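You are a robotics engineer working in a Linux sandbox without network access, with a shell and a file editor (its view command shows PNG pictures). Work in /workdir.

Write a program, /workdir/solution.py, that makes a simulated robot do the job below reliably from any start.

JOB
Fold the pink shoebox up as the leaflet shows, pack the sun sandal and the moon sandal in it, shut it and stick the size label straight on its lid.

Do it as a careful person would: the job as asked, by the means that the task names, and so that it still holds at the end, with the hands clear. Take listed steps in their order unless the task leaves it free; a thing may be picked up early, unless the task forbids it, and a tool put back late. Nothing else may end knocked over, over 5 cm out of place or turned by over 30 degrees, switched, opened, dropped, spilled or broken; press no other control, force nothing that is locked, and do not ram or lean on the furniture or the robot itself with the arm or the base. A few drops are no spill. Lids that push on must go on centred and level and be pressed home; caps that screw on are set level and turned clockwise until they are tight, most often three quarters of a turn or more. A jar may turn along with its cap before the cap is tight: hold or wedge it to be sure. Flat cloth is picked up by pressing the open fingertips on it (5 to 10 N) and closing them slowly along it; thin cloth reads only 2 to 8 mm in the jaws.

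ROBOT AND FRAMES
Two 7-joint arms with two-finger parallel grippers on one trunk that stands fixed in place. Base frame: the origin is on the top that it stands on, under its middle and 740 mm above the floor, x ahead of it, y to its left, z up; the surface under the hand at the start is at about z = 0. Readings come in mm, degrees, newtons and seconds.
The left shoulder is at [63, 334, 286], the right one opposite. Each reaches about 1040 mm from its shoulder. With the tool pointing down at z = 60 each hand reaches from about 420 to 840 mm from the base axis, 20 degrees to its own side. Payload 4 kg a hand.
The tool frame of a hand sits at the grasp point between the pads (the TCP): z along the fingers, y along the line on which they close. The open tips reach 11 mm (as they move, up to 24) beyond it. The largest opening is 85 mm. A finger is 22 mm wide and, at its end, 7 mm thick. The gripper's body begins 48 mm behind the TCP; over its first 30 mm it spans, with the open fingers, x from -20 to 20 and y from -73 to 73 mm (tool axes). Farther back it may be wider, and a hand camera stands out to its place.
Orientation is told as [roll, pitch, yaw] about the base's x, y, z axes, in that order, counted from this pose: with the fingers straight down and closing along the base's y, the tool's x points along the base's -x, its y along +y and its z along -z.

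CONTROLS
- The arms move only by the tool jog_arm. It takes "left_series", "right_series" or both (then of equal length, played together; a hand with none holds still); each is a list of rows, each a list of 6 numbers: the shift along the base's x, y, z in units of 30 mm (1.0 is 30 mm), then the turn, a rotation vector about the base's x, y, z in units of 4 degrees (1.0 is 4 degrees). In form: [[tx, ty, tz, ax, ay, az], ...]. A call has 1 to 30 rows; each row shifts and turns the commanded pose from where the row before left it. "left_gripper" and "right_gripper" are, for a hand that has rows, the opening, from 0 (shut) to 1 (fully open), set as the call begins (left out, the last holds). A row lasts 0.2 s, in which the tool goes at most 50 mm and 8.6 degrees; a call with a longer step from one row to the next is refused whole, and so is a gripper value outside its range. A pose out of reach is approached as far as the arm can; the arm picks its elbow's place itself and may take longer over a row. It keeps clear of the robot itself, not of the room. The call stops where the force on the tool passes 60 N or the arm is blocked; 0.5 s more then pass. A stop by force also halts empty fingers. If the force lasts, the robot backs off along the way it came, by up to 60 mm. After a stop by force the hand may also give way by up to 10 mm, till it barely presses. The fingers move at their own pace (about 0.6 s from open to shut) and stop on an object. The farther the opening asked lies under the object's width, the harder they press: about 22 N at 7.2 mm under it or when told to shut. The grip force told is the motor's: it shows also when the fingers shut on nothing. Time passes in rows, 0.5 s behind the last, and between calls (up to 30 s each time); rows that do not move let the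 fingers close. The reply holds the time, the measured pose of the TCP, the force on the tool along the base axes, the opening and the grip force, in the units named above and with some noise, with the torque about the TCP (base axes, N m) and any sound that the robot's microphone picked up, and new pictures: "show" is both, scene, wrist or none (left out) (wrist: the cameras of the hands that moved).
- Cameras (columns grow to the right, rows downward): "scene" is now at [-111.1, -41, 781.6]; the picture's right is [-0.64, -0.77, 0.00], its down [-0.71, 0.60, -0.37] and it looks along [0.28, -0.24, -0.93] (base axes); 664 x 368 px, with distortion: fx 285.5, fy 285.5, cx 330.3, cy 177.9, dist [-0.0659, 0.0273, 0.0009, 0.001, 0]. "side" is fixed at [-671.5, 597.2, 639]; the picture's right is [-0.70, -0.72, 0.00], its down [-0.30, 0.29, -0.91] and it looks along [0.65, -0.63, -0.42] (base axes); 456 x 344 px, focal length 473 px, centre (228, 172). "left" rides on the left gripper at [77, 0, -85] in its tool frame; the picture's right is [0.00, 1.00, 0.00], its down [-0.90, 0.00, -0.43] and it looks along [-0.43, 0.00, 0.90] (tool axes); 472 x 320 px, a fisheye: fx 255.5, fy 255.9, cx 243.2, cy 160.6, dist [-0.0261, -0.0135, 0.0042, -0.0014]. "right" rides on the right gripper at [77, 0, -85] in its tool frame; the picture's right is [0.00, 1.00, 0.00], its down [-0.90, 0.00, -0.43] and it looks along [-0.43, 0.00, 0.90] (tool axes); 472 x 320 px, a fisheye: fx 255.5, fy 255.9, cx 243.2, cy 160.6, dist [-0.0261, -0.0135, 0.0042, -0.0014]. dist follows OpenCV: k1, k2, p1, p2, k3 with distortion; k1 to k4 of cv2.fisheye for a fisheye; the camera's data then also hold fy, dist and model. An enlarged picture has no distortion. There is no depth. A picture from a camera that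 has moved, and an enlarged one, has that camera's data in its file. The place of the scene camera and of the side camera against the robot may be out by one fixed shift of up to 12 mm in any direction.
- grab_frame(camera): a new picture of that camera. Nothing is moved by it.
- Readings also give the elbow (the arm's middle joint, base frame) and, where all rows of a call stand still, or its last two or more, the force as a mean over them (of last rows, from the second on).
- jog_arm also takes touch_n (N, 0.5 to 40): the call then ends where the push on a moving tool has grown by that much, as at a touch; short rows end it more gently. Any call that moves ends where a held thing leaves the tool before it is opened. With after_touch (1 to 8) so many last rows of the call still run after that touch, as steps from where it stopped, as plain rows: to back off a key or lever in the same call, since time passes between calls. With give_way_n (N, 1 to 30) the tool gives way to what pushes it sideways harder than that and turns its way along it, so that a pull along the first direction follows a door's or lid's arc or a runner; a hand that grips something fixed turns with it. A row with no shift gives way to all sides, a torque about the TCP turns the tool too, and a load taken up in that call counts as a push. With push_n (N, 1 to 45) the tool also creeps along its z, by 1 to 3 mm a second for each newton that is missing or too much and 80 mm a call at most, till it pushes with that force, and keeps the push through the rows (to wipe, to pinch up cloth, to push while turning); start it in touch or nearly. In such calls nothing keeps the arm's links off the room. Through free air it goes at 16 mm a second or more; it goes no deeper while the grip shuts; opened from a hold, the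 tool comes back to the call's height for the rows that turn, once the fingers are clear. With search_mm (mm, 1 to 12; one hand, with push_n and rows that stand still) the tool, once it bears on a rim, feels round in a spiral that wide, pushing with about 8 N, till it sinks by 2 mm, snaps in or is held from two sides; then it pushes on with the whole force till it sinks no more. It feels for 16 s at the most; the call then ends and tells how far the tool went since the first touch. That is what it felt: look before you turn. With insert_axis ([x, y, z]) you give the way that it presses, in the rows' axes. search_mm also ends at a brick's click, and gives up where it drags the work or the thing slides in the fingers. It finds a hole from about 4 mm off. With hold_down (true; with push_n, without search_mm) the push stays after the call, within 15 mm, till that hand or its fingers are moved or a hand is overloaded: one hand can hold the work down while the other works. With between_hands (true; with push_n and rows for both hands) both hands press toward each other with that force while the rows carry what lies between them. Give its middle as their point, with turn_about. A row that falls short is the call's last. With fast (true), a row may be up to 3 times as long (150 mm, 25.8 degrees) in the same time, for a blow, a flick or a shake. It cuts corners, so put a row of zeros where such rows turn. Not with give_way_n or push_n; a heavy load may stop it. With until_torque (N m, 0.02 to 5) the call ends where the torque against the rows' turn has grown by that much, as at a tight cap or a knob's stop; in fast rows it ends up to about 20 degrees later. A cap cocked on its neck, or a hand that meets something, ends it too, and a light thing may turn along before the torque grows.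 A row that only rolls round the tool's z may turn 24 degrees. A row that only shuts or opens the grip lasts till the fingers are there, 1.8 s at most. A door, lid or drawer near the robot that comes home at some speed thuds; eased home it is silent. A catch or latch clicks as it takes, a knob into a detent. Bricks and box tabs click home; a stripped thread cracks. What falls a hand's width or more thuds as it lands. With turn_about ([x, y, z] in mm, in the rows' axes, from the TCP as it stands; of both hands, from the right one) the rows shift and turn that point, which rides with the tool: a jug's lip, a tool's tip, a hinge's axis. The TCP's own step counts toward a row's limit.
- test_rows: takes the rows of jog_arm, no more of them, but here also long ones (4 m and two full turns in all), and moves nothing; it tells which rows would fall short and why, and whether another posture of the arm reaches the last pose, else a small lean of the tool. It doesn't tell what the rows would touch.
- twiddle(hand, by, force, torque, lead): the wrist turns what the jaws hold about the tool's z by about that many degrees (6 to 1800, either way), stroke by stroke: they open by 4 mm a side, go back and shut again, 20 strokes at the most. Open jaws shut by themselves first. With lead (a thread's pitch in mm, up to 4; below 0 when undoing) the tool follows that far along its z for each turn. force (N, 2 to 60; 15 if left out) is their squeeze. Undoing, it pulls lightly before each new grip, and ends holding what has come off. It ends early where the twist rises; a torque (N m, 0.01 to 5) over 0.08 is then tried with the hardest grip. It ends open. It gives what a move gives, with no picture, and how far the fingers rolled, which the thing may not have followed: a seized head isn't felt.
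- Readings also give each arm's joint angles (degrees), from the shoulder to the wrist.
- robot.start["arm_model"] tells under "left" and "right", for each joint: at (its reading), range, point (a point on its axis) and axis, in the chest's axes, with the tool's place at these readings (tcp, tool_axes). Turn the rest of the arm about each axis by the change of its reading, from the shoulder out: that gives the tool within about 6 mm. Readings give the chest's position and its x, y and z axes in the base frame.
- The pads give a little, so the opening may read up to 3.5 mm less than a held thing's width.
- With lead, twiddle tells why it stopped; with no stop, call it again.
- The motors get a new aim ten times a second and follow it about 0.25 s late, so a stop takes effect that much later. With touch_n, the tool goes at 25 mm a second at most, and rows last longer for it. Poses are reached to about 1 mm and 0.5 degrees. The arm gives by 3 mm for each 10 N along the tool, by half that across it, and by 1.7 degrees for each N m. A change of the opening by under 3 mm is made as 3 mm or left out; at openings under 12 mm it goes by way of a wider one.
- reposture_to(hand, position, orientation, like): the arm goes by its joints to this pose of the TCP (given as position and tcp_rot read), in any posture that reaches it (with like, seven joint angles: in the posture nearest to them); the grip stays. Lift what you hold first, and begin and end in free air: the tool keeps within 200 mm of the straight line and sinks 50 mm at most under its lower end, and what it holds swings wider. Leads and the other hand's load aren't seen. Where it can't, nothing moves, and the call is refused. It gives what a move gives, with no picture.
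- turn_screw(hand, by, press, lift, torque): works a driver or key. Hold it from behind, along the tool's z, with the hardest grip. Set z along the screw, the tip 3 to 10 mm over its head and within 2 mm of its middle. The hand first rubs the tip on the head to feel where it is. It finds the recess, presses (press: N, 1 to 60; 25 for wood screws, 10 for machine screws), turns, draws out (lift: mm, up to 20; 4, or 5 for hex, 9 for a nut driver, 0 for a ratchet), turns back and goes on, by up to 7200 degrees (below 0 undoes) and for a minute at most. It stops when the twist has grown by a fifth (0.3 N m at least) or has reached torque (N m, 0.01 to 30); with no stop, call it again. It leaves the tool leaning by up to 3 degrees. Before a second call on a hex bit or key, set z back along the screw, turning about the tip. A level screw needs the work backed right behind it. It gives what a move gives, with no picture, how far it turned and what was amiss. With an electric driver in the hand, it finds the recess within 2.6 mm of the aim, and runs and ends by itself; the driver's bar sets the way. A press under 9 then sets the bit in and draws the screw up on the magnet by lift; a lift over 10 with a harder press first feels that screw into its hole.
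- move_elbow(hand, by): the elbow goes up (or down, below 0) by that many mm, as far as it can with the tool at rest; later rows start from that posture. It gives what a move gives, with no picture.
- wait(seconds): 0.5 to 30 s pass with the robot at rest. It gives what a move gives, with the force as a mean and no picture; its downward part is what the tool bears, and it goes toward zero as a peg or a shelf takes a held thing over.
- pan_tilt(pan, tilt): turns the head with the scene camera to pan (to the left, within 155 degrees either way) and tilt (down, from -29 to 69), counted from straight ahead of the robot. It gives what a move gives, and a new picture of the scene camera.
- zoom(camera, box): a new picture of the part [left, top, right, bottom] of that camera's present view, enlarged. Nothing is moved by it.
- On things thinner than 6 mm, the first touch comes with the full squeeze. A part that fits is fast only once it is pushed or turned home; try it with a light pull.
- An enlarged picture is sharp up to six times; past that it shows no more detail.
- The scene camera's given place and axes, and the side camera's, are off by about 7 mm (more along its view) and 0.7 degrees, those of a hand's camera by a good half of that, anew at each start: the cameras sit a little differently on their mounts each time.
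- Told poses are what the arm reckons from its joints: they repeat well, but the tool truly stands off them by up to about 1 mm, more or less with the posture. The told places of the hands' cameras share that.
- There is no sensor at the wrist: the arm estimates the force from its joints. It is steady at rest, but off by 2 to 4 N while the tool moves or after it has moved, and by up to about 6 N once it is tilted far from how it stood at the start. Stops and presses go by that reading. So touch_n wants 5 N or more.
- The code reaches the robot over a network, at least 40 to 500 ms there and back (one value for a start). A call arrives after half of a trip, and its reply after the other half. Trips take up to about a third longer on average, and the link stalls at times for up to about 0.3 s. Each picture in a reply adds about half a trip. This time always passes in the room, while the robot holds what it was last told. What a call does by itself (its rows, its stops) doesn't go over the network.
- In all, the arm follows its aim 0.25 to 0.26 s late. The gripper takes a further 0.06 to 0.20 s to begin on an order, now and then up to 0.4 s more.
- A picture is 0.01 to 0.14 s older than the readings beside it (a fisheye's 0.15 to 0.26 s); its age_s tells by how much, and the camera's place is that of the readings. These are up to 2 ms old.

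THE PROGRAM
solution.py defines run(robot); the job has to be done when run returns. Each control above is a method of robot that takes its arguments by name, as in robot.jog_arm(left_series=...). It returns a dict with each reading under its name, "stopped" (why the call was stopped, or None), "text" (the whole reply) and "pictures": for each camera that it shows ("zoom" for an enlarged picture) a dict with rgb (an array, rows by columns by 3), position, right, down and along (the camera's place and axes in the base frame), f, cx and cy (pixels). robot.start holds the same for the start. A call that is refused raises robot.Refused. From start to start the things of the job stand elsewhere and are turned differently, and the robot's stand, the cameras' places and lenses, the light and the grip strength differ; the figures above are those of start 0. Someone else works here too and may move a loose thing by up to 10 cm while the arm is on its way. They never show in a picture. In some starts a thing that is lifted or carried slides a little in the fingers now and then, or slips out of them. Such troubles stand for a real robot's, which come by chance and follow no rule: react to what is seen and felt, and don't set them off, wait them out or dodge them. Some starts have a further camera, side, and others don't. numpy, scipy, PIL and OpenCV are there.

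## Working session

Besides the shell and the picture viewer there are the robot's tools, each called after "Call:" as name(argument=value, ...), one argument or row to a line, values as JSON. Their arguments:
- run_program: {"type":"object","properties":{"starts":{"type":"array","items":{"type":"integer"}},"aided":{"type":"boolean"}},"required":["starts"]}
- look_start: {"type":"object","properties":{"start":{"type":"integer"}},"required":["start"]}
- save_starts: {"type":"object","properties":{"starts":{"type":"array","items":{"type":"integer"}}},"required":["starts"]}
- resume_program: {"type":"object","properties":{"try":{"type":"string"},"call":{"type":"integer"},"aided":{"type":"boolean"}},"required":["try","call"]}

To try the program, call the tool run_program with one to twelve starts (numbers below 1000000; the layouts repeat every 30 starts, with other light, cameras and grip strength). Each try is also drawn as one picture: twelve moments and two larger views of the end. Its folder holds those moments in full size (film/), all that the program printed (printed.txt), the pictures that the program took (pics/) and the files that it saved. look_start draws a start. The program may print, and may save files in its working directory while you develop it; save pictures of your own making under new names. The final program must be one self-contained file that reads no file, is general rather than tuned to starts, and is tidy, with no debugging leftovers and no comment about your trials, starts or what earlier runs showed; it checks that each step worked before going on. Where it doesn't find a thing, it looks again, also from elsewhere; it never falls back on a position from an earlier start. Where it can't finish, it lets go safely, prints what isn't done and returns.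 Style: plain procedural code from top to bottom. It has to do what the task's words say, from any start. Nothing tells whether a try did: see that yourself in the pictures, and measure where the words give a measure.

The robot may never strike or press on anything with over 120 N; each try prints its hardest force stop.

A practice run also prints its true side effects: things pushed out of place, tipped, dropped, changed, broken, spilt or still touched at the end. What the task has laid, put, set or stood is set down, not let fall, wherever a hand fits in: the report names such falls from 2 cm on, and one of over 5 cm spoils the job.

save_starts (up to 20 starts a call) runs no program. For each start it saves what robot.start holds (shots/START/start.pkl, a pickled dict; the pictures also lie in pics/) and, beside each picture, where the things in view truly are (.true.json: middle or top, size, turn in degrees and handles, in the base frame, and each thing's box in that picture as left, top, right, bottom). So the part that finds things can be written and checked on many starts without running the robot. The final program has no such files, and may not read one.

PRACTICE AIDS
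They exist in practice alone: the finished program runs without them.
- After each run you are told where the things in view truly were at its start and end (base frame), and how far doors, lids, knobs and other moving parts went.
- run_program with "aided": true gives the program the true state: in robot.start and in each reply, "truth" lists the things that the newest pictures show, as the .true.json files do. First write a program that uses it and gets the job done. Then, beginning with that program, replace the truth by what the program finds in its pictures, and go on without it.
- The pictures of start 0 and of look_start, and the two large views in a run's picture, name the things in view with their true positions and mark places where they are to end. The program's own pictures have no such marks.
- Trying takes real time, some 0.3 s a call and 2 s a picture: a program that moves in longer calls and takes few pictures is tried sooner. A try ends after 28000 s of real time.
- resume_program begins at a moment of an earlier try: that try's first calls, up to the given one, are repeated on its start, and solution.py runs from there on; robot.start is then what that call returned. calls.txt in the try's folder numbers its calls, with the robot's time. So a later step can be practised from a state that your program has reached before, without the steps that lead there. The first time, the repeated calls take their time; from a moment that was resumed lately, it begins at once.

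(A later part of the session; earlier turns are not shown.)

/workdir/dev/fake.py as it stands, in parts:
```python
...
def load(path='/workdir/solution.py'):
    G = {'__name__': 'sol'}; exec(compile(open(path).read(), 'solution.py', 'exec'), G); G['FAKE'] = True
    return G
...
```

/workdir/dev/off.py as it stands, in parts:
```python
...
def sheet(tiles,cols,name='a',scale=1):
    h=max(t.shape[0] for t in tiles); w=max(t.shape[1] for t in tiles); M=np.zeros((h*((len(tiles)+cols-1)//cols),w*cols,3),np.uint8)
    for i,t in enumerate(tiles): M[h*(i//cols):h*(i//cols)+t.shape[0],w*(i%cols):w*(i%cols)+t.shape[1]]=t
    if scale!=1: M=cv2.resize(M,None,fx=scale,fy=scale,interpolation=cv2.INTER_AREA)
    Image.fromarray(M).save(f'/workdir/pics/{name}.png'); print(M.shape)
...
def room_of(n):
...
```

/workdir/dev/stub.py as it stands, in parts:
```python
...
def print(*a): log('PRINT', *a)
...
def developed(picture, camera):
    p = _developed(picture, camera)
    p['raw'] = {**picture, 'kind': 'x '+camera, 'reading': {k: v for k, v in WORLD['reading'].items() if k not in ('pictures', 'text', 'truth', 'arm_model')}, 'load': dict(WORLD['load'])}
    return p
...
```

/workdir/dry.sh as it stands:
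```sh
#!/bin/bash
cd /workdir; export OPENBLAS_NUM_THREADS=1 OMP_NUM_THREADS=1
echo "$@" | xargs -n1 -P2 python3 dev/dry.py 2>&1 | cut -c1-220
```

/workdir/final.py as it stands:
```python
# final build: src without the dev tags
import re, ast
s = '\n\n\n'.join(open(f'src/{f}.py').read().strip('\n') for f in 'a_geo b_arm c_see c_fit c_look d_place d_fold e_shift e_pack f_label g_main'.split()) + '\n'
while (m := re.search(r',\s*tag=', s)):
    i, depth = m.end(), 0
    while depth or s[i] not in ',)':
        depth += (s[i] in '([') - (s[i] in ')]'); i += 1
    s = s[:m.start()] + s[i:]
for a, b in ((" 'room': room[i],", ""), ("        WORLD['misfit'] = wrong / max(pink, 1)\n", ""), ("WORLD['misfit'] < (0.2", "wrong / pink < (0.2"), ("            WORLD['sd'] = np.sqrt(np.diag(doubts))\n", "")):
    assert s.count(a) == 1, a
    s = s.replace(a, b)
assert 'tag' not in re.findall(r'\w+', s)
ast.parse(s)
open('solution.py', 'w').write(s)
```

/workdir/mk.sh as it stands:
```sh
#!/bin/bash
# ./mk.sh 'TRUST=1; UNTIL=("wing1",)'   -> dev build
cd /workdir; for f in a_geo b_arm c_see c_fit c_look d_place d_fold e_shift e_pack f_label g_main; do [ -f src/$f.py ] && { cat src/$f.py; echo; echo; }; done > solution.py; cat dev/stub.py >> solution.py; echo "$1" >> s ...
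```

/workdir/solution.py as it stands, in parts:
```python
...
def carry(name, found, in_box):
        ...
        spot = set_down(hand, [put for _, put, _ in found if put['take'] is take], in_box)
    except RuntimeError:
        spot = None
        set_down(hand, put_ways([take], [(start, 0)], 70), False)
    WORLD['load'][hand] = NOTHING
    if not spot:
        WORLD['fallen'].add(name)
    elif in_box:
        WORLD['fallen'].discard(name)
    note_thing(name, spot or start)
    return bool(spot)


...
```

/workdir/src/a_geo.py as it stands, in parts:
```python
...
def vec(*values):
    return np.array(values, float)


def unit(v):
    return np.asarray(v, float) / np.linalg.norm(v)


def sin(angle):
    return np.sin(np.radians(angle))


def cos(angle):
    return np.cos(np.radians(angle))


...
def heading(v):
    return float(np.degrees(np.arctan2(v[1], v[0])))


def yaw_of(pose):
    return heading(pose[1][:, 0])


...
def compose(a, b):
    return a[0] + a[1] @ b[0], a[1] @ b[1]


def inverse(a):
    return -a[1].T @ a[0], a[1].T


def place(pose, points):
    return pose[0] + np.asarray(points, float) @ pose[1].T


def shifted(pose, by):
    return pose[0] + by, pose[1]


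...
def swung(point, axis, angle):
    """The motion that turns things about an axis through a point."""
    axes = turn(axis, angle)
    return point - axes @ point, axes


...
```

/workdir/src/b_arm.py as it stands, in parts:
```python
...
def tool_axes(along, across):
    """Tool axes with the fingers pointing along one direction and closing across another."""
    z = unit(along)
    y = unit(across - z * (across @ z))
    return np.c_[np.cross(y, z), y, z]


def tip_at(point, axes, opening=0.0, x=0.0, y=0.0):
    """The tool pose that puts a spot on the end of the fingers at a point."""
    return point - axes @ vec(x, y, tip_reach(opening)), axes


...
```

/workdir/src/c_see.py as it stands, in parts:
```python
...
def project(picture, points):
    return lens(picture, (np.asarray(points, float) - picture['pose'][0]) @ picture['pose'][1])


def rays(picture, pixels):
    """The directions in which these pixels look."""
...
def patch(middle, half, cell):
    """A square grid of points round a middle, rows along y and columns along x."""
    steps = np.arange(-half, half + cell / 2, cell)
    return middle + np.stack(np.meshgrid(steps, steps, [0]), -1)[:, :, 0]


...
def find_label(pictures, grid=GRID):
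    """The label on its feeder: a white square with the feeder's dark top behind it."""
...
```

Call:
resume_program(
  try="082_start168",
  call=423,
  aided=true,
)

```text
start 168: the program ran to its end; ended at 1102 s after 119 calls; force stops 0; side effects: moon sandal was let fall 3 cm into its place; picture: runs/086_start168/film.png
truly, at the start (base frame, mm): pink shoebox middle [309.0, -377.0, 1.0], turned -57.0 degrees; sun sandal middle [133.0, -79.0, 14.0], turned -15.0 degrees; pink shoebox inside top [312.0, -375.0, 2.0], turned -57.0 degrees; moon sandal middle [326.0, -89.0, 14.0], turned 117.0 degrees; size label middle [634.0, -456.0, 75.0], turned -13.0 degrees; leaflet middle [645.0, -117.0, 133.0], turned -42.0 degrees; pink shoebox right outer wall middle [375.0, -480.0, 1.0], turned to -0.0 degrees (shut 90.0, open 0.0); pink shoebox right wall top middle [395.0, -510.0, 1.0], turned to 0.0 degrees (shut 90.0, open 0.0); pink shoebox right inner wall middle [414.0, -540.0, 1.0], turned to 0.0 degrees (shut 90.0, open 0.0); pink shoebox right back ear middle [448.0, -421.0, 1.0], turned to 0.0 degrees (shut 90.0, open 0.0); pink shoebox right front ear middle [292.0, -522.0, 1.0], turned to -0.0 degrees (shut 90.0, open 0.0); pink shoebox tuck flap middle [541.0, -227.0, 1.0], turned to -0.0 degrees (shut 90.0, open 0.0); pink shoebox left lid wing middle [410.0, -186.0, 1.0], turned to 0.0 degrees (shut 90.0, open 0.0); pink shoebox back wall middle [388.0, -326.0, 1.0], turned to -0.0 degrees (shut 90.0, open 0.0); pink shoebox front wall middle [230.0, -428.0, 1.0], turned to 0.0 degrees (shut 90.0, open 0.0); pink shoebox right lid wing middle [524.0, -364.0, 1.0], turned to 0.0 degrees (shut 90.0, open 0.0)
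truly, at the end (base frame, mm): pink shoebox middle [308.0, -341.0, 1.0], turned -53.0 degrees; sun sandal middle [282.0, -355.0, 19.0], turned -144.0 degrees; pink shoebox inside top [312.0, -339.0, 2.0], turned -53.0 degrees; moon sandal middle [326.0, -329.0, 16.0], turned -144.0 degrees; size label middle [634.0, -456.0, 75.0], turned -13.0 degrees; pink shoebox right wall top middle [361.0, -410.0, 69.0], turned to 94.9 degrees (shut 90.0, open 0.0); pink shoebox left wall top middle [256.0, -273.0, 69.0], turned to 88.7 degrees (shut 90.0, open 0.0); pink shoebox front wall middle [261.0, -378.0, 35.0], turned to 89.8 degrees (shut 90.0, open 0.0); pink shoebox lid middle [397.0, -274.0, 99.0], turned to -58.2 degrees (shut 90.0, open 0.0); pink shoebox back wall middle [357.0, -305.0, 35.0], turned to 89.0 degrees (shut 90.0, open 0.0); pink shoebox right inner wall middle [359.0, -408.0, 35.0], turned to 84.5 degrees (shut 90.0, open 0.0); pink shoebox left inner wall middle [258.0, -275.0, 36.0], turned to 90.7 degrees (shut 90.0, open 0.0); pink shoebox right outer wall middle [362.0, -412.0, 35.0], turned to 89.6 degrees (shut 90.0, open 0.0); pink shoebox left front ear middle [230.0, -293.0, 34.0], turned to 89.5 degrees (shut 90.0, open 0.0); pink shoebox left outer wall middle [255.0, -271.0, 35.0], turned to 89.6 degrees (shut 90.0, open 0.0); pink shoebox right back ear middle [387.0, -389.0, 34.0], turned to 89.5 degrees (shut 90.0, open 0.0)
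truly, parts that move: pink shoebox right outer wall turns from 90 (shut) to 0 (open) degrees: -0 at the start, -0 to 89.6 on the way, 89.6 at the end; pink shoebox right wall top turns from 90 (shut) to 0 (open) degrees: 0 at the start, 0 to 95 on the way, 94.9 at the end; pink shoebox right inner wall turns from 90 (shut) to 0 (open) degrees: 0 at the start, 0 to 84.5 on the way, 84.5 at the end; pink shoebox right back ear turns from 90 (shut) to 0 (open) degrees: 0 at the start, 0 to 89.5 on the way, 89.5 at the end; pink shoebox right front ear turns from 90 (shut) to 0 (open) degrees: -0 at the start, -0 to 89.5 on the way, 89.5 at the end; pink shoebox tuck flap turns from 90 (shut) to 0 (open) degrees: -0 at the start, -0 to 41.4 on the way, 41.4 at the end; pink shoebox left lid wing turns from 90 (shut) to 0 (open) degrees: 0 at the start, -1.2 to 0 on the way, -1.2 at the end; pink shoebox back wall turns from 90 (shut) to 0 (open) degrees: -0 at the start, -0 to 89.3 on the way, 89 at the end
```

```bash
cd /workdir; cut -c1-160 $(ls -d runs/*_start168 | tail -1)/log.txt | grep -v "ready\|^  File\|^    " | head -70
```

```text
   look1 [330,-291,-83]  front=89 back=89 lid=-60 tuck=41 be+=90 o+=90 r+=95 i+=84 o-=90 r-=89 i-=91 | err [-0.9 -3.4 -0. ] r+-5 i++6
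   guess size label [635,-460,-9] ('true', '[634,-456,75,-13,0]') False
   find2 size label [633,-456,-13] ('true', '[634,-456,75,-13,0]') False
   find3 sun sandal [369,-109,26] ('true', '[367,-113,23,218,97]') ('inbox', '[-171,61,23]')
   find4 moon sandal [318,204,136] ('true', '[324,202,14,-46,0]') ('inbox', '[-489,57,14]')
== packsu #32 t929 real69 cpu9
   plan_spots [[303,-348,-52],[351,-430,-22]]
   look5 [330,-291,-83]  fe+=90 fe-=90 | err [-0.6 -2.2 -0.3] r+-5 i++6
   look6 [304,-349,-52]  be-=90 | err [-2.6 -0.5 -0.3] r+-5 i++6
   slide_box (True, '[[327,-291,-83],[303,-348,-52]]')
   find7 sun sandal [365,-119,32] ('true', '[367,-113,23,218,97]') ('inbox', '[-147,194,23]')
   tip_over (True, '[362,-113,0,32]')
   carry False
   find8 sun sandal [343,-79,30] ('true', '[346,-78,17,210,122]') ('inbox', '[-187,198,17]')
   guess sun sandal [340,-80,30] ('true', '[346,-78,17,210,122]') ('inbox', '[-187,198,17]')
   find9 sun sandal [342,-76,32] ('true', '[346,-78,17,210,122]') ('inbox', '[-187,198,17]')
== packsu #67 t1009 real143 cpu24
   find10 sun sandal [344,-76,32] ('true', '[346,-78,17,210,122]') ('inbox', '[-187,198,17]')
   look11 [304,-349,-52]   | err [-1.1 -1.  -0. ] r+-5 i++6
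   carry True
== nudge #85 t1045 real174 cpu26
   look12 [304,-349,-52]   | err [-2.7 -0.6 -0. ] r+-5 i++6
   look13 [313,-339,-52]   | err [-1.5 -1.  -0.2] r+-5 i++6
   find14 sun sandal [287,-351,128] ('true', '[290,-352,19,-52,122]') ('inbox', '[-2,-25,19]')
== packmo #100 t1062 real193 cpu28
   find15 moon sandal [322,200,136] ('true', '[324,202,14,-46,0]') ('inbox', '[-421,339,14]')
   look16 [313,-339,-52]   | err [-3.2 -0.7 -0.2] r+-5 i++6
   STOP #117 stopped in row 15 (right hand): the force on the tool changed by as much as was asked; the commanded pose now 
   carry True
== wing1 #119 t1102 real226 cpu29
Traceback (most recent call last):
KeyboardInterrupt: dev stop
```

```bash
cd /workdir && ./mk.sh 'TRUST=2; MOST=3; PATIENCE=2500; UNTIL=("wing1","earfr1","earba1"); ON_SIDE=16
def patch_world(): WORLD["fallen"].add("sun sandal")'
sed -i "s/WORLD\['fallen'\].discard(name)/pass/" solution.py
```

```text
(no output)
```

Call:
resume_program(
  try="082_start168",
  call=423,
  aided=true,
)

```text
start 168: the program ran to its end; ended at 1026 s after 84 calls; force stops 0; side effects: none; picture: runs/087_start168/film.png
truly, at the start (base frame, mm): pink shoebox middle [309.0, -377.0, 1.0], turned -57.0 degrees; sun sandal middle [133.0, -79.0, 14.0], turned -15.0 degrees; pink shoebox inside top [312.0, -375.0, 2.0], turned -57.0 degrees; moon sandal middle [326.0, -89.0, 14.0], turned 117.0 degrees; size label middle [634.0, -456.0, 75.0], turned -13.0 degrees; leaflet middle [645.0, -117.0, 133.0], turned -42.0 degrees; pink shoebox right outer wall middle [375.0, -480.0, 1.0], turned to -0.0 degrees (shut 90.0, open 0.0); pink shoebox right wall top middle [395.0, -510.0, 1.0], turned to 0.0 degrees (shut 90.0, open 0.0); pink shoebox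 right inner wall middle [414.0, -540.0, 1.0], turned to 0.0 degrees (shut 90.0, open 0.0); pink shoebox right back ear middle [448.0, -421.0, 1.0], turned to 0.0 degrees (shut 90.0, open 0.0); pink shoebox right front ear middle [292.0, -522.0, 1.0], turned to -0.0 degrees (shut 90.0, open 0.0); pink shoebox tuck flap middle [541.0, -227.0, 1.0], turned to -0.0 degrees (shut 90.0, open 0.0); pink shoebox left lid wing middle [410.0, -186.0, 1.0], turned to 0.0 degrees (shut 90.0, open 0.0); pink shoebox back wall middle [388.0, -326.0, 1.0], turned to -0.0 degrees (shut 90.0, open 0.0); pink shoebox front wall middle [230.0, -428.0, 1.0], turned to 0.0 degrees (shut 90.0, open 0.0); pink shoebox right lid wing middle [524.0, -364.0, 1.0], turned to 0.0 degrees (shut 90.0, open 0.0)
truly, at the end (base frame, mm): pink shoebox middle [323.0, -290.0, 1.0], turned -84.0 degrees; sun sandal middle [364.0, -289.0, 21.0], turned 2.0 degrees; pink shoebox inside top [327.0, -289.0, 2.0], turned -84.0 degrees; moon sandal middle [294.0, -298.0, 16.0], turned 5.0 degrees; size label middle [634.0, -456.0, 75.0], turned -13.0 degrees; pink shoebox lid middle [434.0, -277.0, 99.0], turned to -58.9 degrees (shut 90.0, open 0.0); pink shoebox left wall top middle [313.0, -204.0, 69.0], turned to 88.7 degrees (shut 90.0, open 0.0); pink shoebox right wall top middle [332.0, -375.0, 69.0], turned to 94.9 degrees (shut 90.0, open 0.0); pink shoebox back wall middle [383.0, -283.0, 35.0], turned to 89.2 degrees (shut 90.0, open 0.0); pink shoebox front wall middle [263.0, -296.0, 35.0], turned to 88.9 degrees (shut 90.0, open 0.0); pink shoebox left inner wall middle [314.0, -207.0, 36.0], turned to 90.7 degrees (shut 90.0, open 0.0); pink shoebox left lid wing middle [424.0, -172.0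, 99.0], turned to -1.2 degrees (shut 90.0, open 0.0); pink shoebox tuck flap middle [494.0, -271.0, 158.0], turned to 41.4 degrees (shut 90.0, open 0.0); pink shoebox left outer wall middle [313.0, -202.0, 35.0], turned to 89.6 degrees (shut 90.0, open 0.0); pink shoebox right inner wall middle [332.0, -373.0, 35.0], turned to 84.5 degrees (shut 90.0, open 0.0); pink shoebox right lid wing middle [447.0, -383.0, 99.0], turned to -1.2 degrees (shut 90.0, open 0.0)
truly, parts that move: pink shoebox right outer wall turns from 90 (shut) to 0 (open) degrees: -0 at the start, -0 to 89.6 on the way, 89.6 at the end; pink shoebox right wall top turns from 90 (shut) to 0 (open) degrees: 0 at the start, 0 to 95 on the way, 94.9 at the end; pink shoebox right inner wall turns from 90 (shut) to 0 (open) degrees: 0 at the start, 0 to 84.5 on the way, 84.5 at the end; pink shoebox right back ear turns from 90 (shut) to 0 (open) degrees: 0 at the start, 0 to 89.5 on the way, 89.5 at the end; pink shoebox right front ear turns from 90 (shut) to 0 (open) degrees: -0 at the start, -0 to 89.5 on the way, 89.5 at the end; pink shoebox tuck flap turns from 90 (shut) to 0 (open) degrees: -0 at the start, -0 to 41.4 on the way, 41.4 at the end; pink shoebox left lid wing turns from 90 (shut) to 0 (open) degrees: 0 at the start, -1.2 to 0 on the way, -1.2 at the end; pink shoebox back wall turns from 90 (shut) to 0 (open) degrees: -0 at the start, -0 to 89.2 on the way, 89.2 at the end
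```

```bash
cd /workdir; cut -c1-160 $(ls -d runs/*_start168 | tail -1)/log.txt | grep -v "ready\|^  File\|^    " | tail -n +6 | head -70
```

```text
== packsu #29 t914 real61 cpu10
   plan_spots [[327,-290,-83],[434,-261,-137]]
   find5 sun sandal [365,-111,30] ('true', '[367,-113,23,218,97]') ('inbox', '[-171,61,23]')
   look6 [330,-291,-83]  fe+=90 fe-=90 | err [1.9 1.2 0.2] r+-5 i++6
   carry True
== nudge #46 t957 real105 cpu21
   look7 [330,-291,-83]  be-=90 | err [2.2 1.9 0. ] r+-5 i++6
   look8 [318,-291,-82]   | err [ 3.3  1.8 -0.1] r+-5 i++6
   find9 sun sandal [329,-287,96] ('true', '[334,-291,25,104,97]') ('inbox', '[-1,14,25]')
   tip_over (True, '[320,-294,3,-82]')
== packmo #66 t986 real136 cpu23
   find10 moon sandal [328,200,136] ('true', '[324,202,14,-46,0]') ('inbox', '[-490,76,14]')
   look11 [320,-291,-82]   | err [ 0.7 -0.7  0.3] r+-5 i++6
   carry True
== wing1 #84 t1026 real171 cpu25
Traceback (most recent call last):
KeyboardInterrupt: dev stop
```

```bash
cd /workdir && python3 final.py && cp solution.py dev/final_088.py; R=runs/082_start172/pics; ls $R/*.png | tail -24 | xargs -n1 basename | tr '\n' ' '; tail -75 runs/082_start172/calls.txt | awk '{printf "%s:%s:%s ", $1,$2,substr($4,1,4)}'; python3 - <<'E'
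from PIL import Image, ImageDraw
import glob,os
fs=sorted(glob.glob('/workdir/runs/082_start172/pics/*.png'))[-16:]
M=Image.new('RGB',(472*4,320*4))
for i,f in enumerate(fs):
    m=Image.open(f).convert('RGB'); m.thumbnail((472,320)); ImageDraw.Draw(m).text((3,3),os.path.basename(f),fill=(255,255,0)); M.paste(m,(472*(i%4),320*(i//4)))
M.save('/workdir/pics/a.png')
E
```

```text
728_right.png 729_zoom.png 735_left.png 736_right.png 737_zoom.png 739_right.png 742_right.png 744_right.png 746_right.png 756_left.png 757_right.png 758_zoom.png 759_left.png 772_left.png 773_right.png 774_zoom.png 776_right.png 777_zoom.png 781_left.png 782_right.png 783_zoom.png 813_left.png 814_right.png 815_zoom.png 690:1304.4:repo 691:1304.5:grab 692:1314.6:repo 693:1314.7:grab 694:1318.0:jog_ 695:1319.5:jog_ 696:1320.7:jog_ 697:1323.0:jog_ 698:1325.2:jog_ 699:1329.7:repo 700:1339.2:repo 701:1344.4:repo 702:1346.9:repo 703:1347.0:grab 704:1347.1:grab 705:1347.2:zoom 706:1347.4:grab 707:1350.0:repo 708:1350.7:repo 709:1352.5:jog_ 710:1357.8:jog_ 711:1359.7:jog_ 712:1360.9:jog_ 713:1362.7:jog_ 714:1363.7:wait 715:1365.0:jog_ 716:1367.8:jog_ 717:1369.3:jog_ 718:1369.4:grab 719:1369.5:grab 720:1369.6:zoom 721:1373.9:repo 722:1374.0:grab 723:1374.1:zoom 724:1376.3:repo 725:1378.5:repo 726:1387.5:repo 727:1387.5:grab 728:1387.6:grab 729:1387.7:zoom 730:1389.2:jog_ 731:1390.4:jog_ 732:1392.6:jog_ 733:1393.5:jog_ 734:1395.1:jog_ 735:1397.2:jog_ 736:1398.2:jog_ 737:1399.8:jog_ 738:1401.9:jog_ 739:1402.9:jog_ 740:1405.0:jog_ 741:1407.2:jog_ 742:1408.2:jog_ 743:1409.7:jog_ 744:1411.9:jog_ 745:1412.8:jog_ 746:1414.4:jog_ 747:1416.5:jog_ 748:1417.5:jog_ 749:1419.7:jog_ 750:1421.8:jog_ 751:1422.8:jog_ 752:1424.3:jog_ 753:1426.5:jog_ 754:1427.5:jog_ 755:1429.0:jog_ 756:1431.2:jog_ 757:1432.2:jog_ 758:1433.5:jog_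 759:1433.5:grab 760:1433.6:grab 761:1433.7:zoom 762:1434.8:repo 763:1437.0:repo 764:1439.2:repo 
```

View /workdir/pics/a.png

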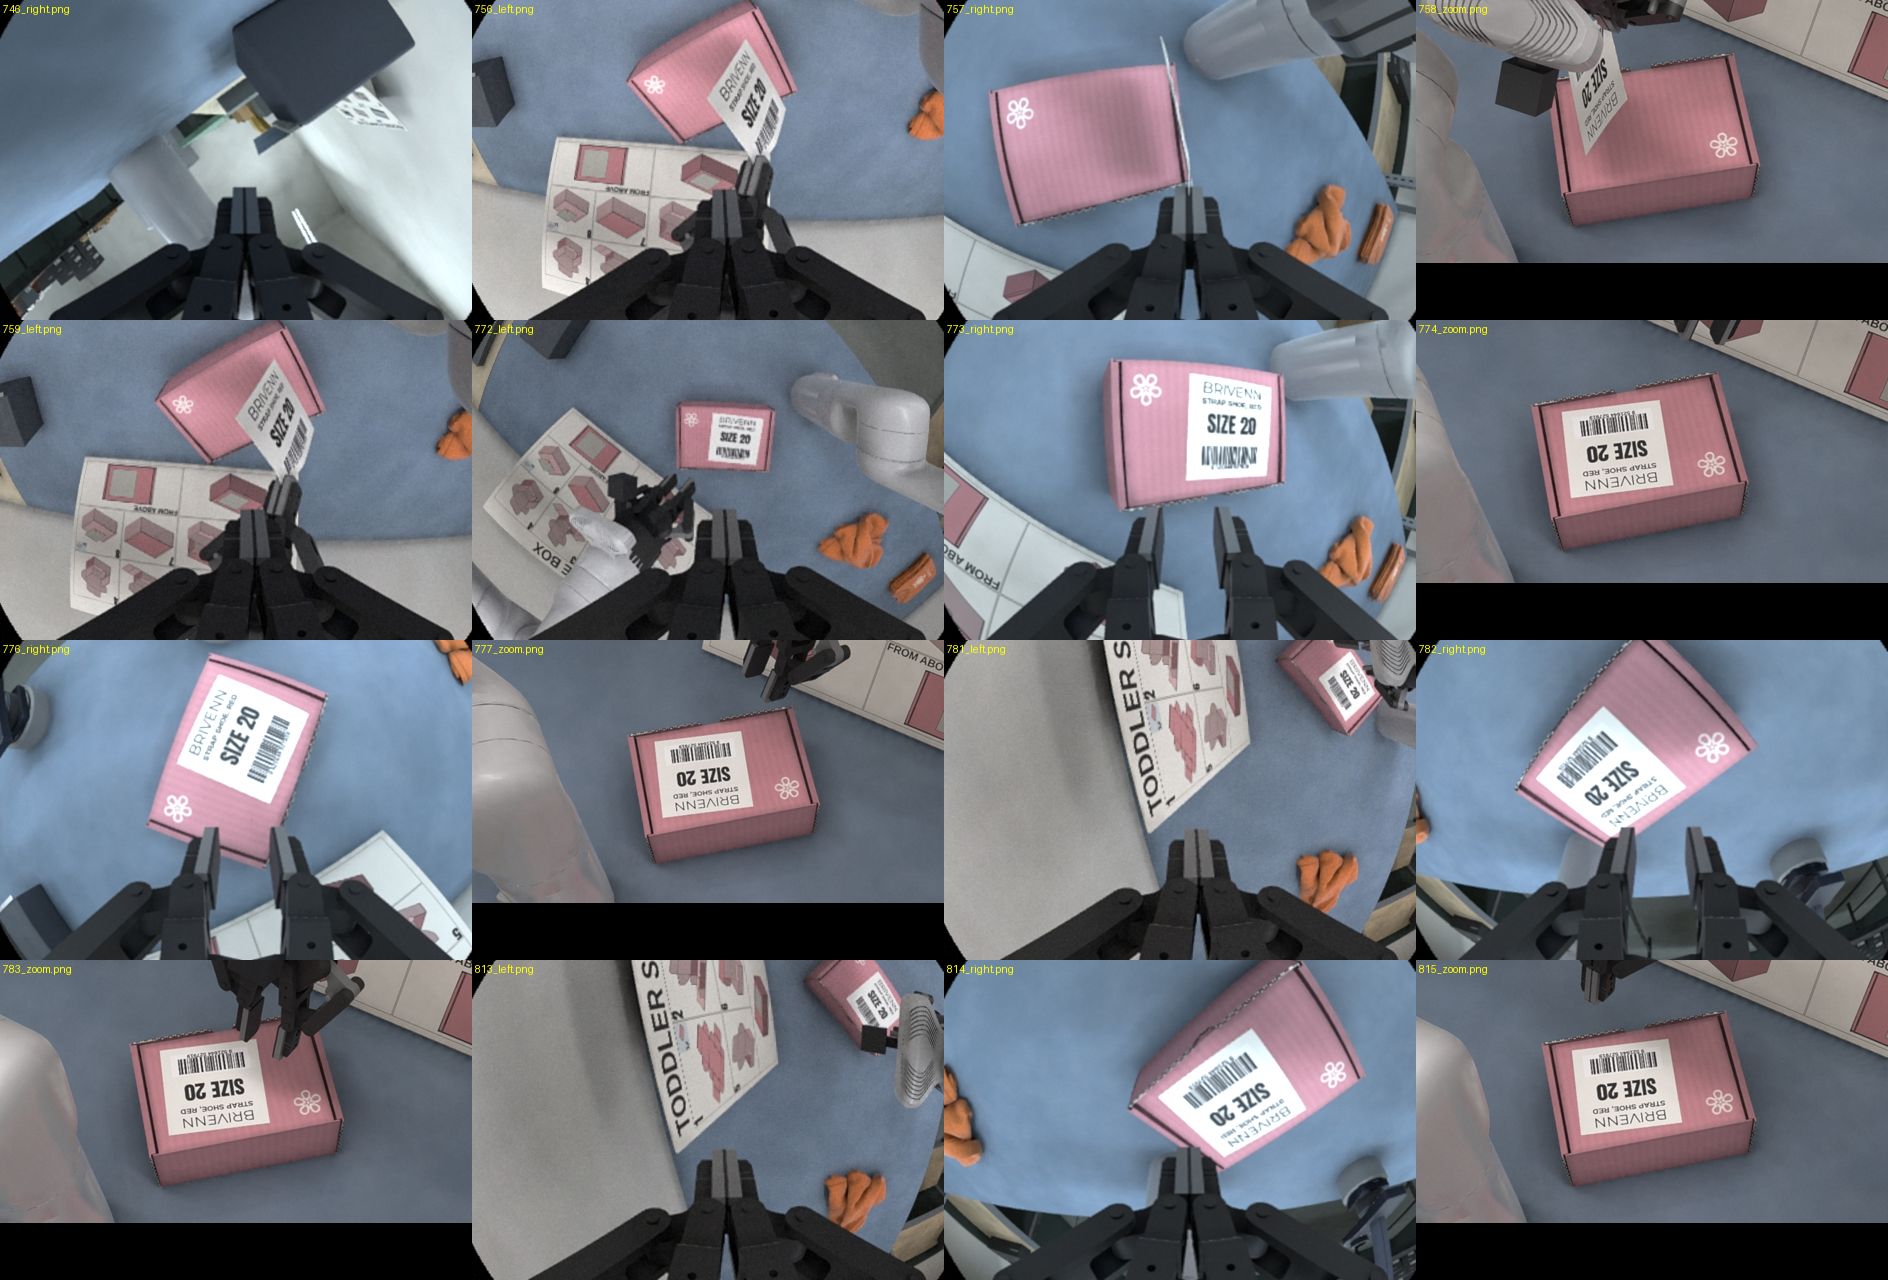

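```bash
cd /workdir && cat > dev/t172.py <<'E'
exec(open('dev/off.py').read())
def pic(n,run='082_start172'):
    j=json.load(open(f'runs/{run}/pics/{n}.json')); j['rgb']=np.array(Image.open(f'runs/{run}/pics/{n}.png').convert('RGB'))
    j['pose']=(np.array(j['position']),np.c_[j['right'],j['down'],j['along']]); return j
tiles=[]
for n,box in (('756_left',(220,25,340,175)),('757_right',(190,25,310,200)),('758_zoom',None),('744_right',None),('739_right',None),('742_right',None)):
    p=pic(n); im=p['rgb']; print(n,im.shape)
    if box: im=cv2.resize(im[box[1]:box[3],box[0]:box[2]],None,fx=4,fy=4,interpolation=cv2.INTER_CUBIC)
    tiles.append(im)
sheet(tiles,3)
E
python3 dev/t172.py
```

```text
756_left (320, 472, 3)
757_right (320, 472, 3)
758_zoom (370, 664, 3)
744_right (320, 472, 3)
739_right (320, 472, 3)
742_right (320, 472, 3)
(1400, 1992, 3)
```

View /workdir/pics/a.png

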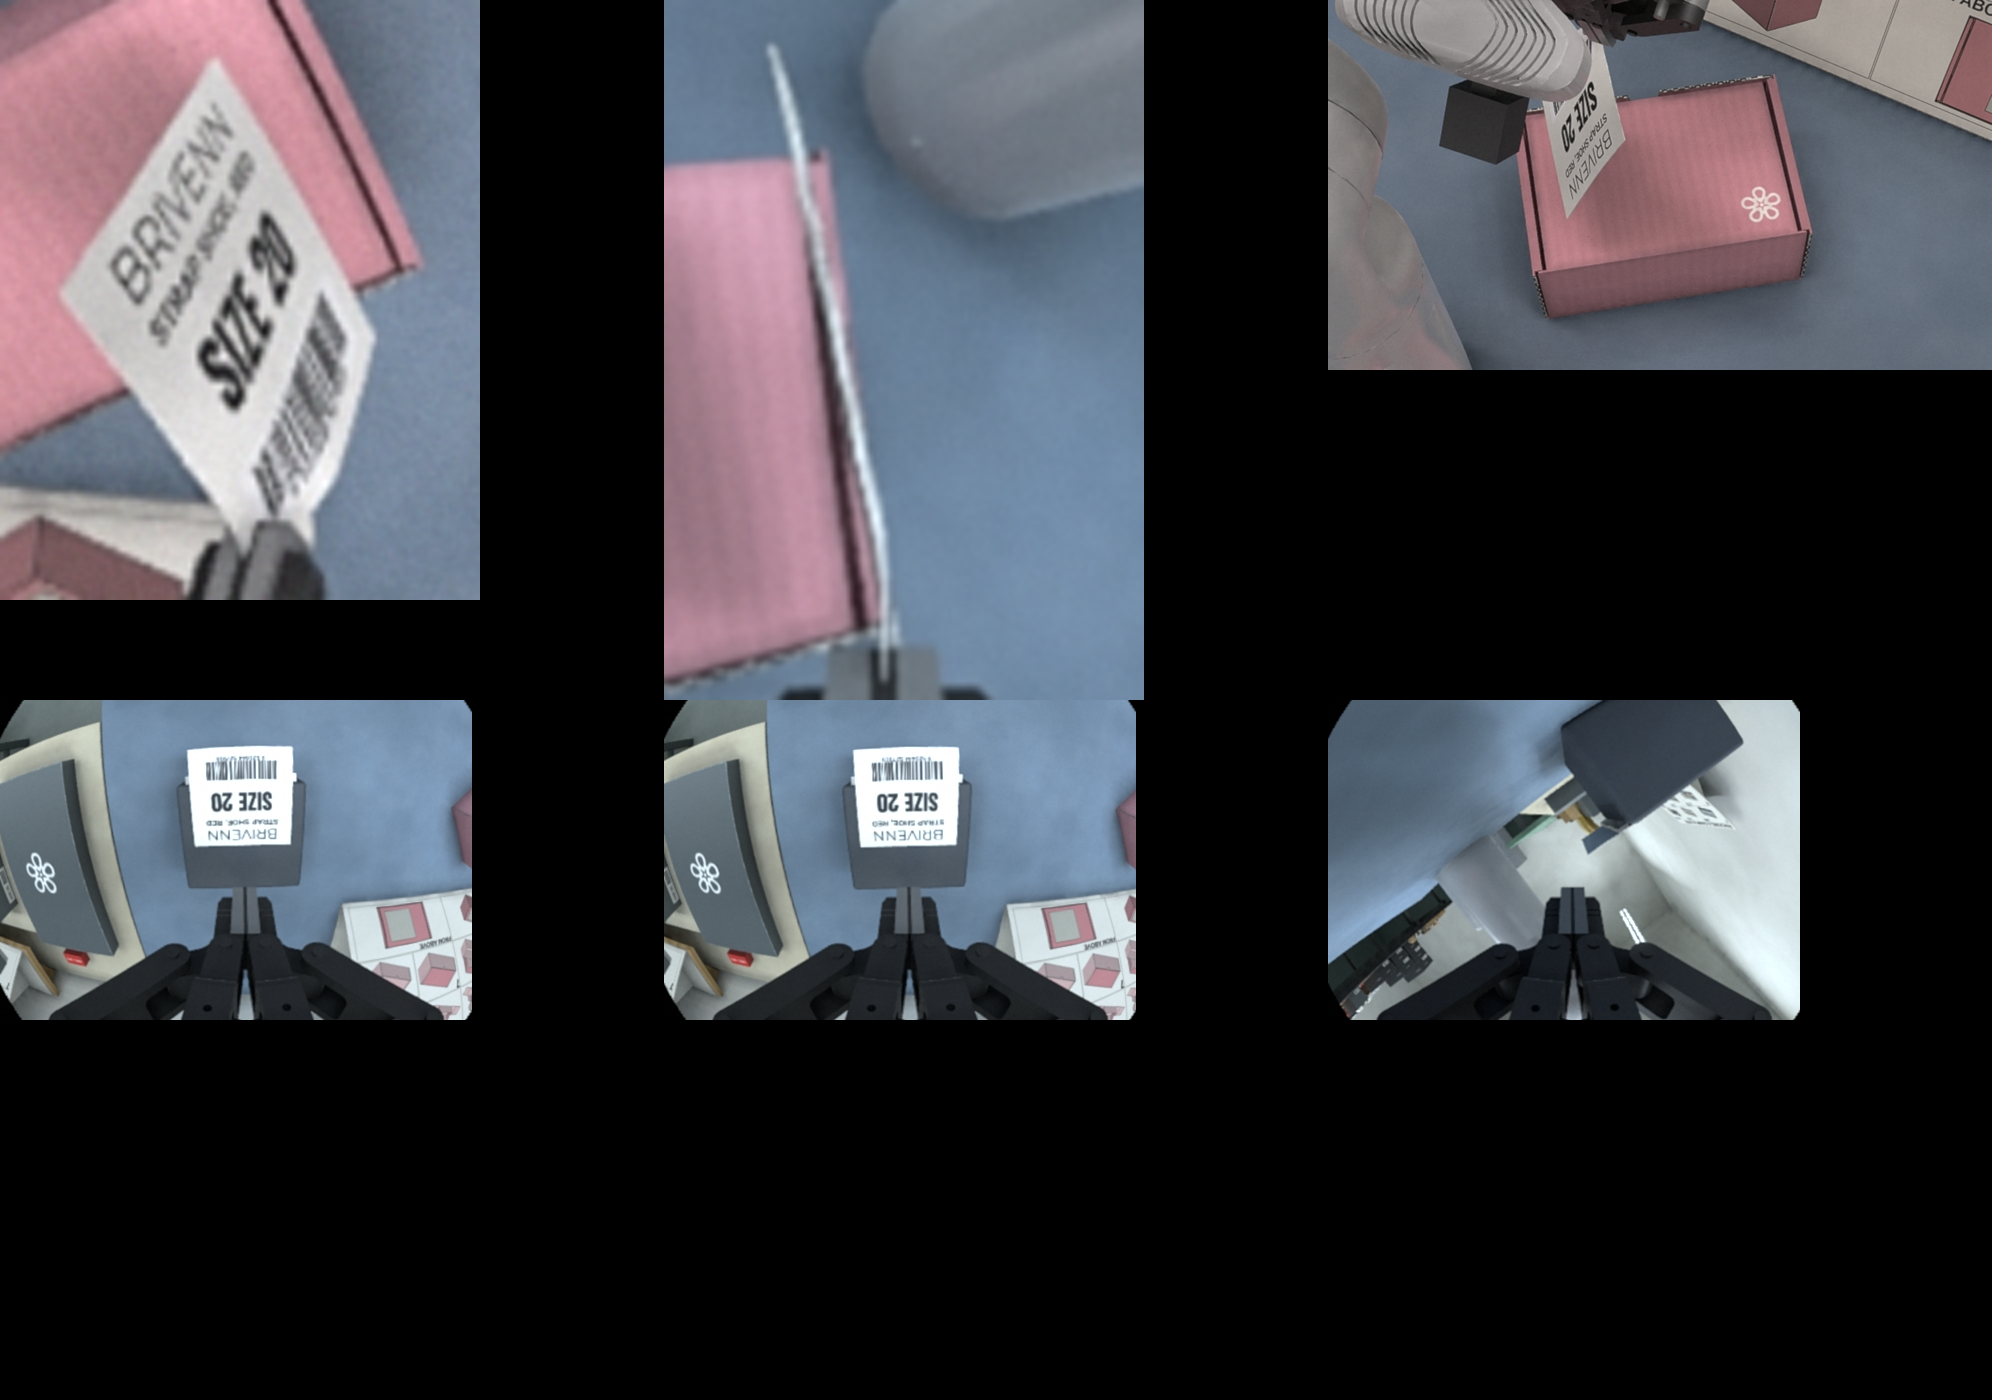

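```bash
cd /workdir && cat >> dev/t172.py <<'E'
from scipy.optimize import least_squares
L,R,S=pic('756_left'),pic('757_right'),pic('758_zoom')
def tool_of(R):
    cam=(vec(77,0,-85),np.c_[vec(0,1,0),unit(vec(-.9013,0,-.4332)),unit(vec(-.4332,0,.9013))]); return compose(R['pose'],inverse(cam))
tool=tool_of(R); t0=tool_of(pic('746_right')); print('peel tool',t0[0],np.round(t0[1],3).tolist())
obs=[(L,(46,46),(273.9,39.1)),(L,(-46,46),(234.9,97.9)),(L,(46,-46),(313.9,107.9)),(R,(46,46),(216.6,35.4)),(S,(46,46),(239,217)),(S,(-46,46),(298,142))]
side=-1
for slant in (45,60,75):
  for spin in (1,-1):
    along = cos(slant) * Y - side * sin(slant) * X
    grip = tip_at(vec(side * (32 - 4 * sin(2 * slant)), -33 - 4 * abs(sin(2 * slant)), 0), tool_axes(along, spin * Z))
    def body(q):
        c=vec(side*15.3,-15.3,0); g=vec(side*30,-35,0)
        flat=compose(compose(tool,inverse(grip)),shifted(swung(g,Z,q[2]),vec(q[0],q[1],0)))
        return compose(flat,swung(c,vec(q[3],q[4],0),np.hypot(q[3],q[4])))
    def res(q): return np.r_[np.concatenate([project(p,place(body(q),(*c,0))+(q[5:8] if p is S else 0))-px for p,c,px in obs]),q[5:8]/8]
    r=least_squares(res,np.r_[0,0,0,1.,1,0,0,0]); print(slant,spin,r.x,round(r.cost,1))
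T=room_of(22)
hidden_parts0=hidden_parts
def hidden_parts(p):
    c,pr=hidden_parts0(p); c=np.ones_like(c); c[190:]=0
    return c,pr&False
p=developed(pic('744_right'),'right'); q=find_label([p]); q=find_label([p],patch(q[0]*(1,1,0),170,2)); print(q[0],yaw_of(q),T['size label']['centre'],T['size label']['yaw'])
n=t0[1][:,1]*np.sign(t0[1][2,1]); print('assumed yaw',heading(n)-90,'angle',np.degrees(np.arccos(n[2])))
E
python3 dev/t172.py | tail -9
```

```text
peel tool [177.6 -99.7  90.3] [[0.562, 0.81, 0.165], [0.27, 0.009, -0.963], [-0.782, 0.586, -0.213]]
45 1 [ -6.7   3.3  31.6  -6.3   3.5   6.1   6.1 -16.9] 478.7
45 -1 [  4.   -6.8 -44.3  43.8  33.   12.7  22.8 -48.2] 493.3
60 1 [ -5.5   5.9  16.6  -6.3   3.5   6.1   6.1 -16.9] 478.7
60 -1 [  2.1  -6.6 -59.3  43.8  33.   12.7  22.8 -48.2] 493.3
75 1 [ -4.8   9.    1.6  -6.3   3.5   6.1   6.1 -16.9] 478.7
75 -1 [ -0.7  -5.2 -74.3  43.8  33.   12.7  22.8 -48.2] 493.3
[ 245.  -201.    75.5] -88.97407817544409 [248.0, -201.0, 75.0] -89.0
assumed yaw -89.34243199505309 angle 54.13340363992531
```

```bash
cd /workdir && cat >> dev/t172.py <<'E'
def tri(items):
    A=0;b=0
    for p,px in items:
        d=rays(p,np.array([px],float))[0]; M=np.eye(3)-np.outer(d,d); A=A+M; b=b+M@p['pose'][0]
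    x=np.linalg.solve(A,b); return x,[project(p,x)-px for p,px in items]
for it in ([(L,(273.9,39.1)),(R,(216.6,35.4))],[(L,(273.9,39.1)),(S,(239,217))],[(R,(216.6,35.4)),(S,(239,217))],[(L,(234.9,97.9)),(S,(298,142))]):
    x,e=tri(it); print(x,place(inverse(tool),x),e)
L2=pic('759_left'); print(L['pose'][0],L2['pose'][0],L['age_s'],L2['age_s'])
sheet([cv2.resize(L2['rgb'][25:175,220:340],None,fx=4,fy=4,interpolation=cv2.INTER_CUBIC)],1)
E
python3 dev/t172.py | tail -6
```

```text
[165.7 249.2 140. ] [79.  -7.8 96.1] [array([-15. ,  -2.5]), array([15.3,  8.5])]
[180.2 270.7  88.7] [ 40.8 -21.3 137. ] [array([ 0.6, -1.1]), array([ 1.6, -1.6])]
[161.1 246.1 134.6] [ 82.8 -10.7 102.2] [array([11.6,  3.6]), array([14.1,  5. ])]
[199.7 234.  182.1] [ 74.2 -14.7  40.6] [array([-0.9, -3.3]), array([ 0.2, -4.6])]
[103.8 227.5 343.9] [103.8 227.4 344.1] 0.235 0.223
(600, 480, 3)
```

```bash
cd /workdir && sed -i 's/(R,(46,46),(216.6/(R,(-46,46),(216.6/' dev/t172.py && python3 dev/t172.py | grep "^75 1"
```

```text
75 1 [  1.6   0.5  -2.  -10.8   1.1  -2.5  -1.1  -2.4] 20.6
```

```bash
cd /workdir && python3 final.py && cmp solution.py dev/final_088.py; (python3 -m pyflakes solution.py 2>&1 | head -5); time ./dry.sh 9 2>&1 | tail -4 | cut -c1-200; python3 final.py; grep -c "" solution.py; grep -n "TRUST\|pickle" solution.py | head -3
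```

```text
python3.13: No module named pyflakes
9 FAIL packsu a step does not come off, however often it is tried F P P D D D 47 29 F P S 39 47 28 50 F P P S 15 38 26 F P S 31 12 62 53 53 53 53 53 53 53 t1010 cpu117
2599
real	1m59.675s
user	1m58.557s
sys	0m0.472s
```

```bash
cd /workdir && cat dry.sh; grep -n "28\|opening" dev/fake.py | head
```

```text
#!/bin/bash
cd /workdir; export OPENBLAS_NUM_THREADS=1 OMP_NUM_THREADS=1
echo "$@" | xargs -n1 -P2 python3 dev/dry.py 2>&1 | cut -c1-220
20:        s.g = {h: d[h+'_opening'] for h in s.q}
26:            r.update({h+'_position': p, h+'_tcp_rot': Rotation.from_matrix(R @ s.G['DOWN']).as_euler('xyz', degrees=True), h+'_joint angles': q.copy(), h+'_opening': s.g[h], h+'_contact_force': [0, 0, 15]})
31:            if h+'_gripper' in kw: s.g[h] = 43 if abs(kw[h+'_gripper']*85-28) < .01 else kw[h+'_gripper']*85
```

```bash
cd /workdir && sed -i 's/\*85-28) < .01/*85-12) < .01/' dev/fake.py && ./dry.sh 9 22 2>&1 | tail -4 | cut -c1-220; python3 final.py; cmp solution.py dev/final_088.py
```

```text
9 ok F P P D D D 30 32 38 53 F 28 28 F S 13 32 16 38 40 40 11 28 8 F S 17 15 11 13 15 26 H 10 t926 cpu99
22 ok F P P D D D 49 F 35 F S S 61 F S 48 23 F S 29 F S S S 18 F S 35 F S S 61 F S 48 54 43 14 F S 32 41 39 F S 5 18 6 F U 59 F 90 H 8 t1202 cpu146
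```

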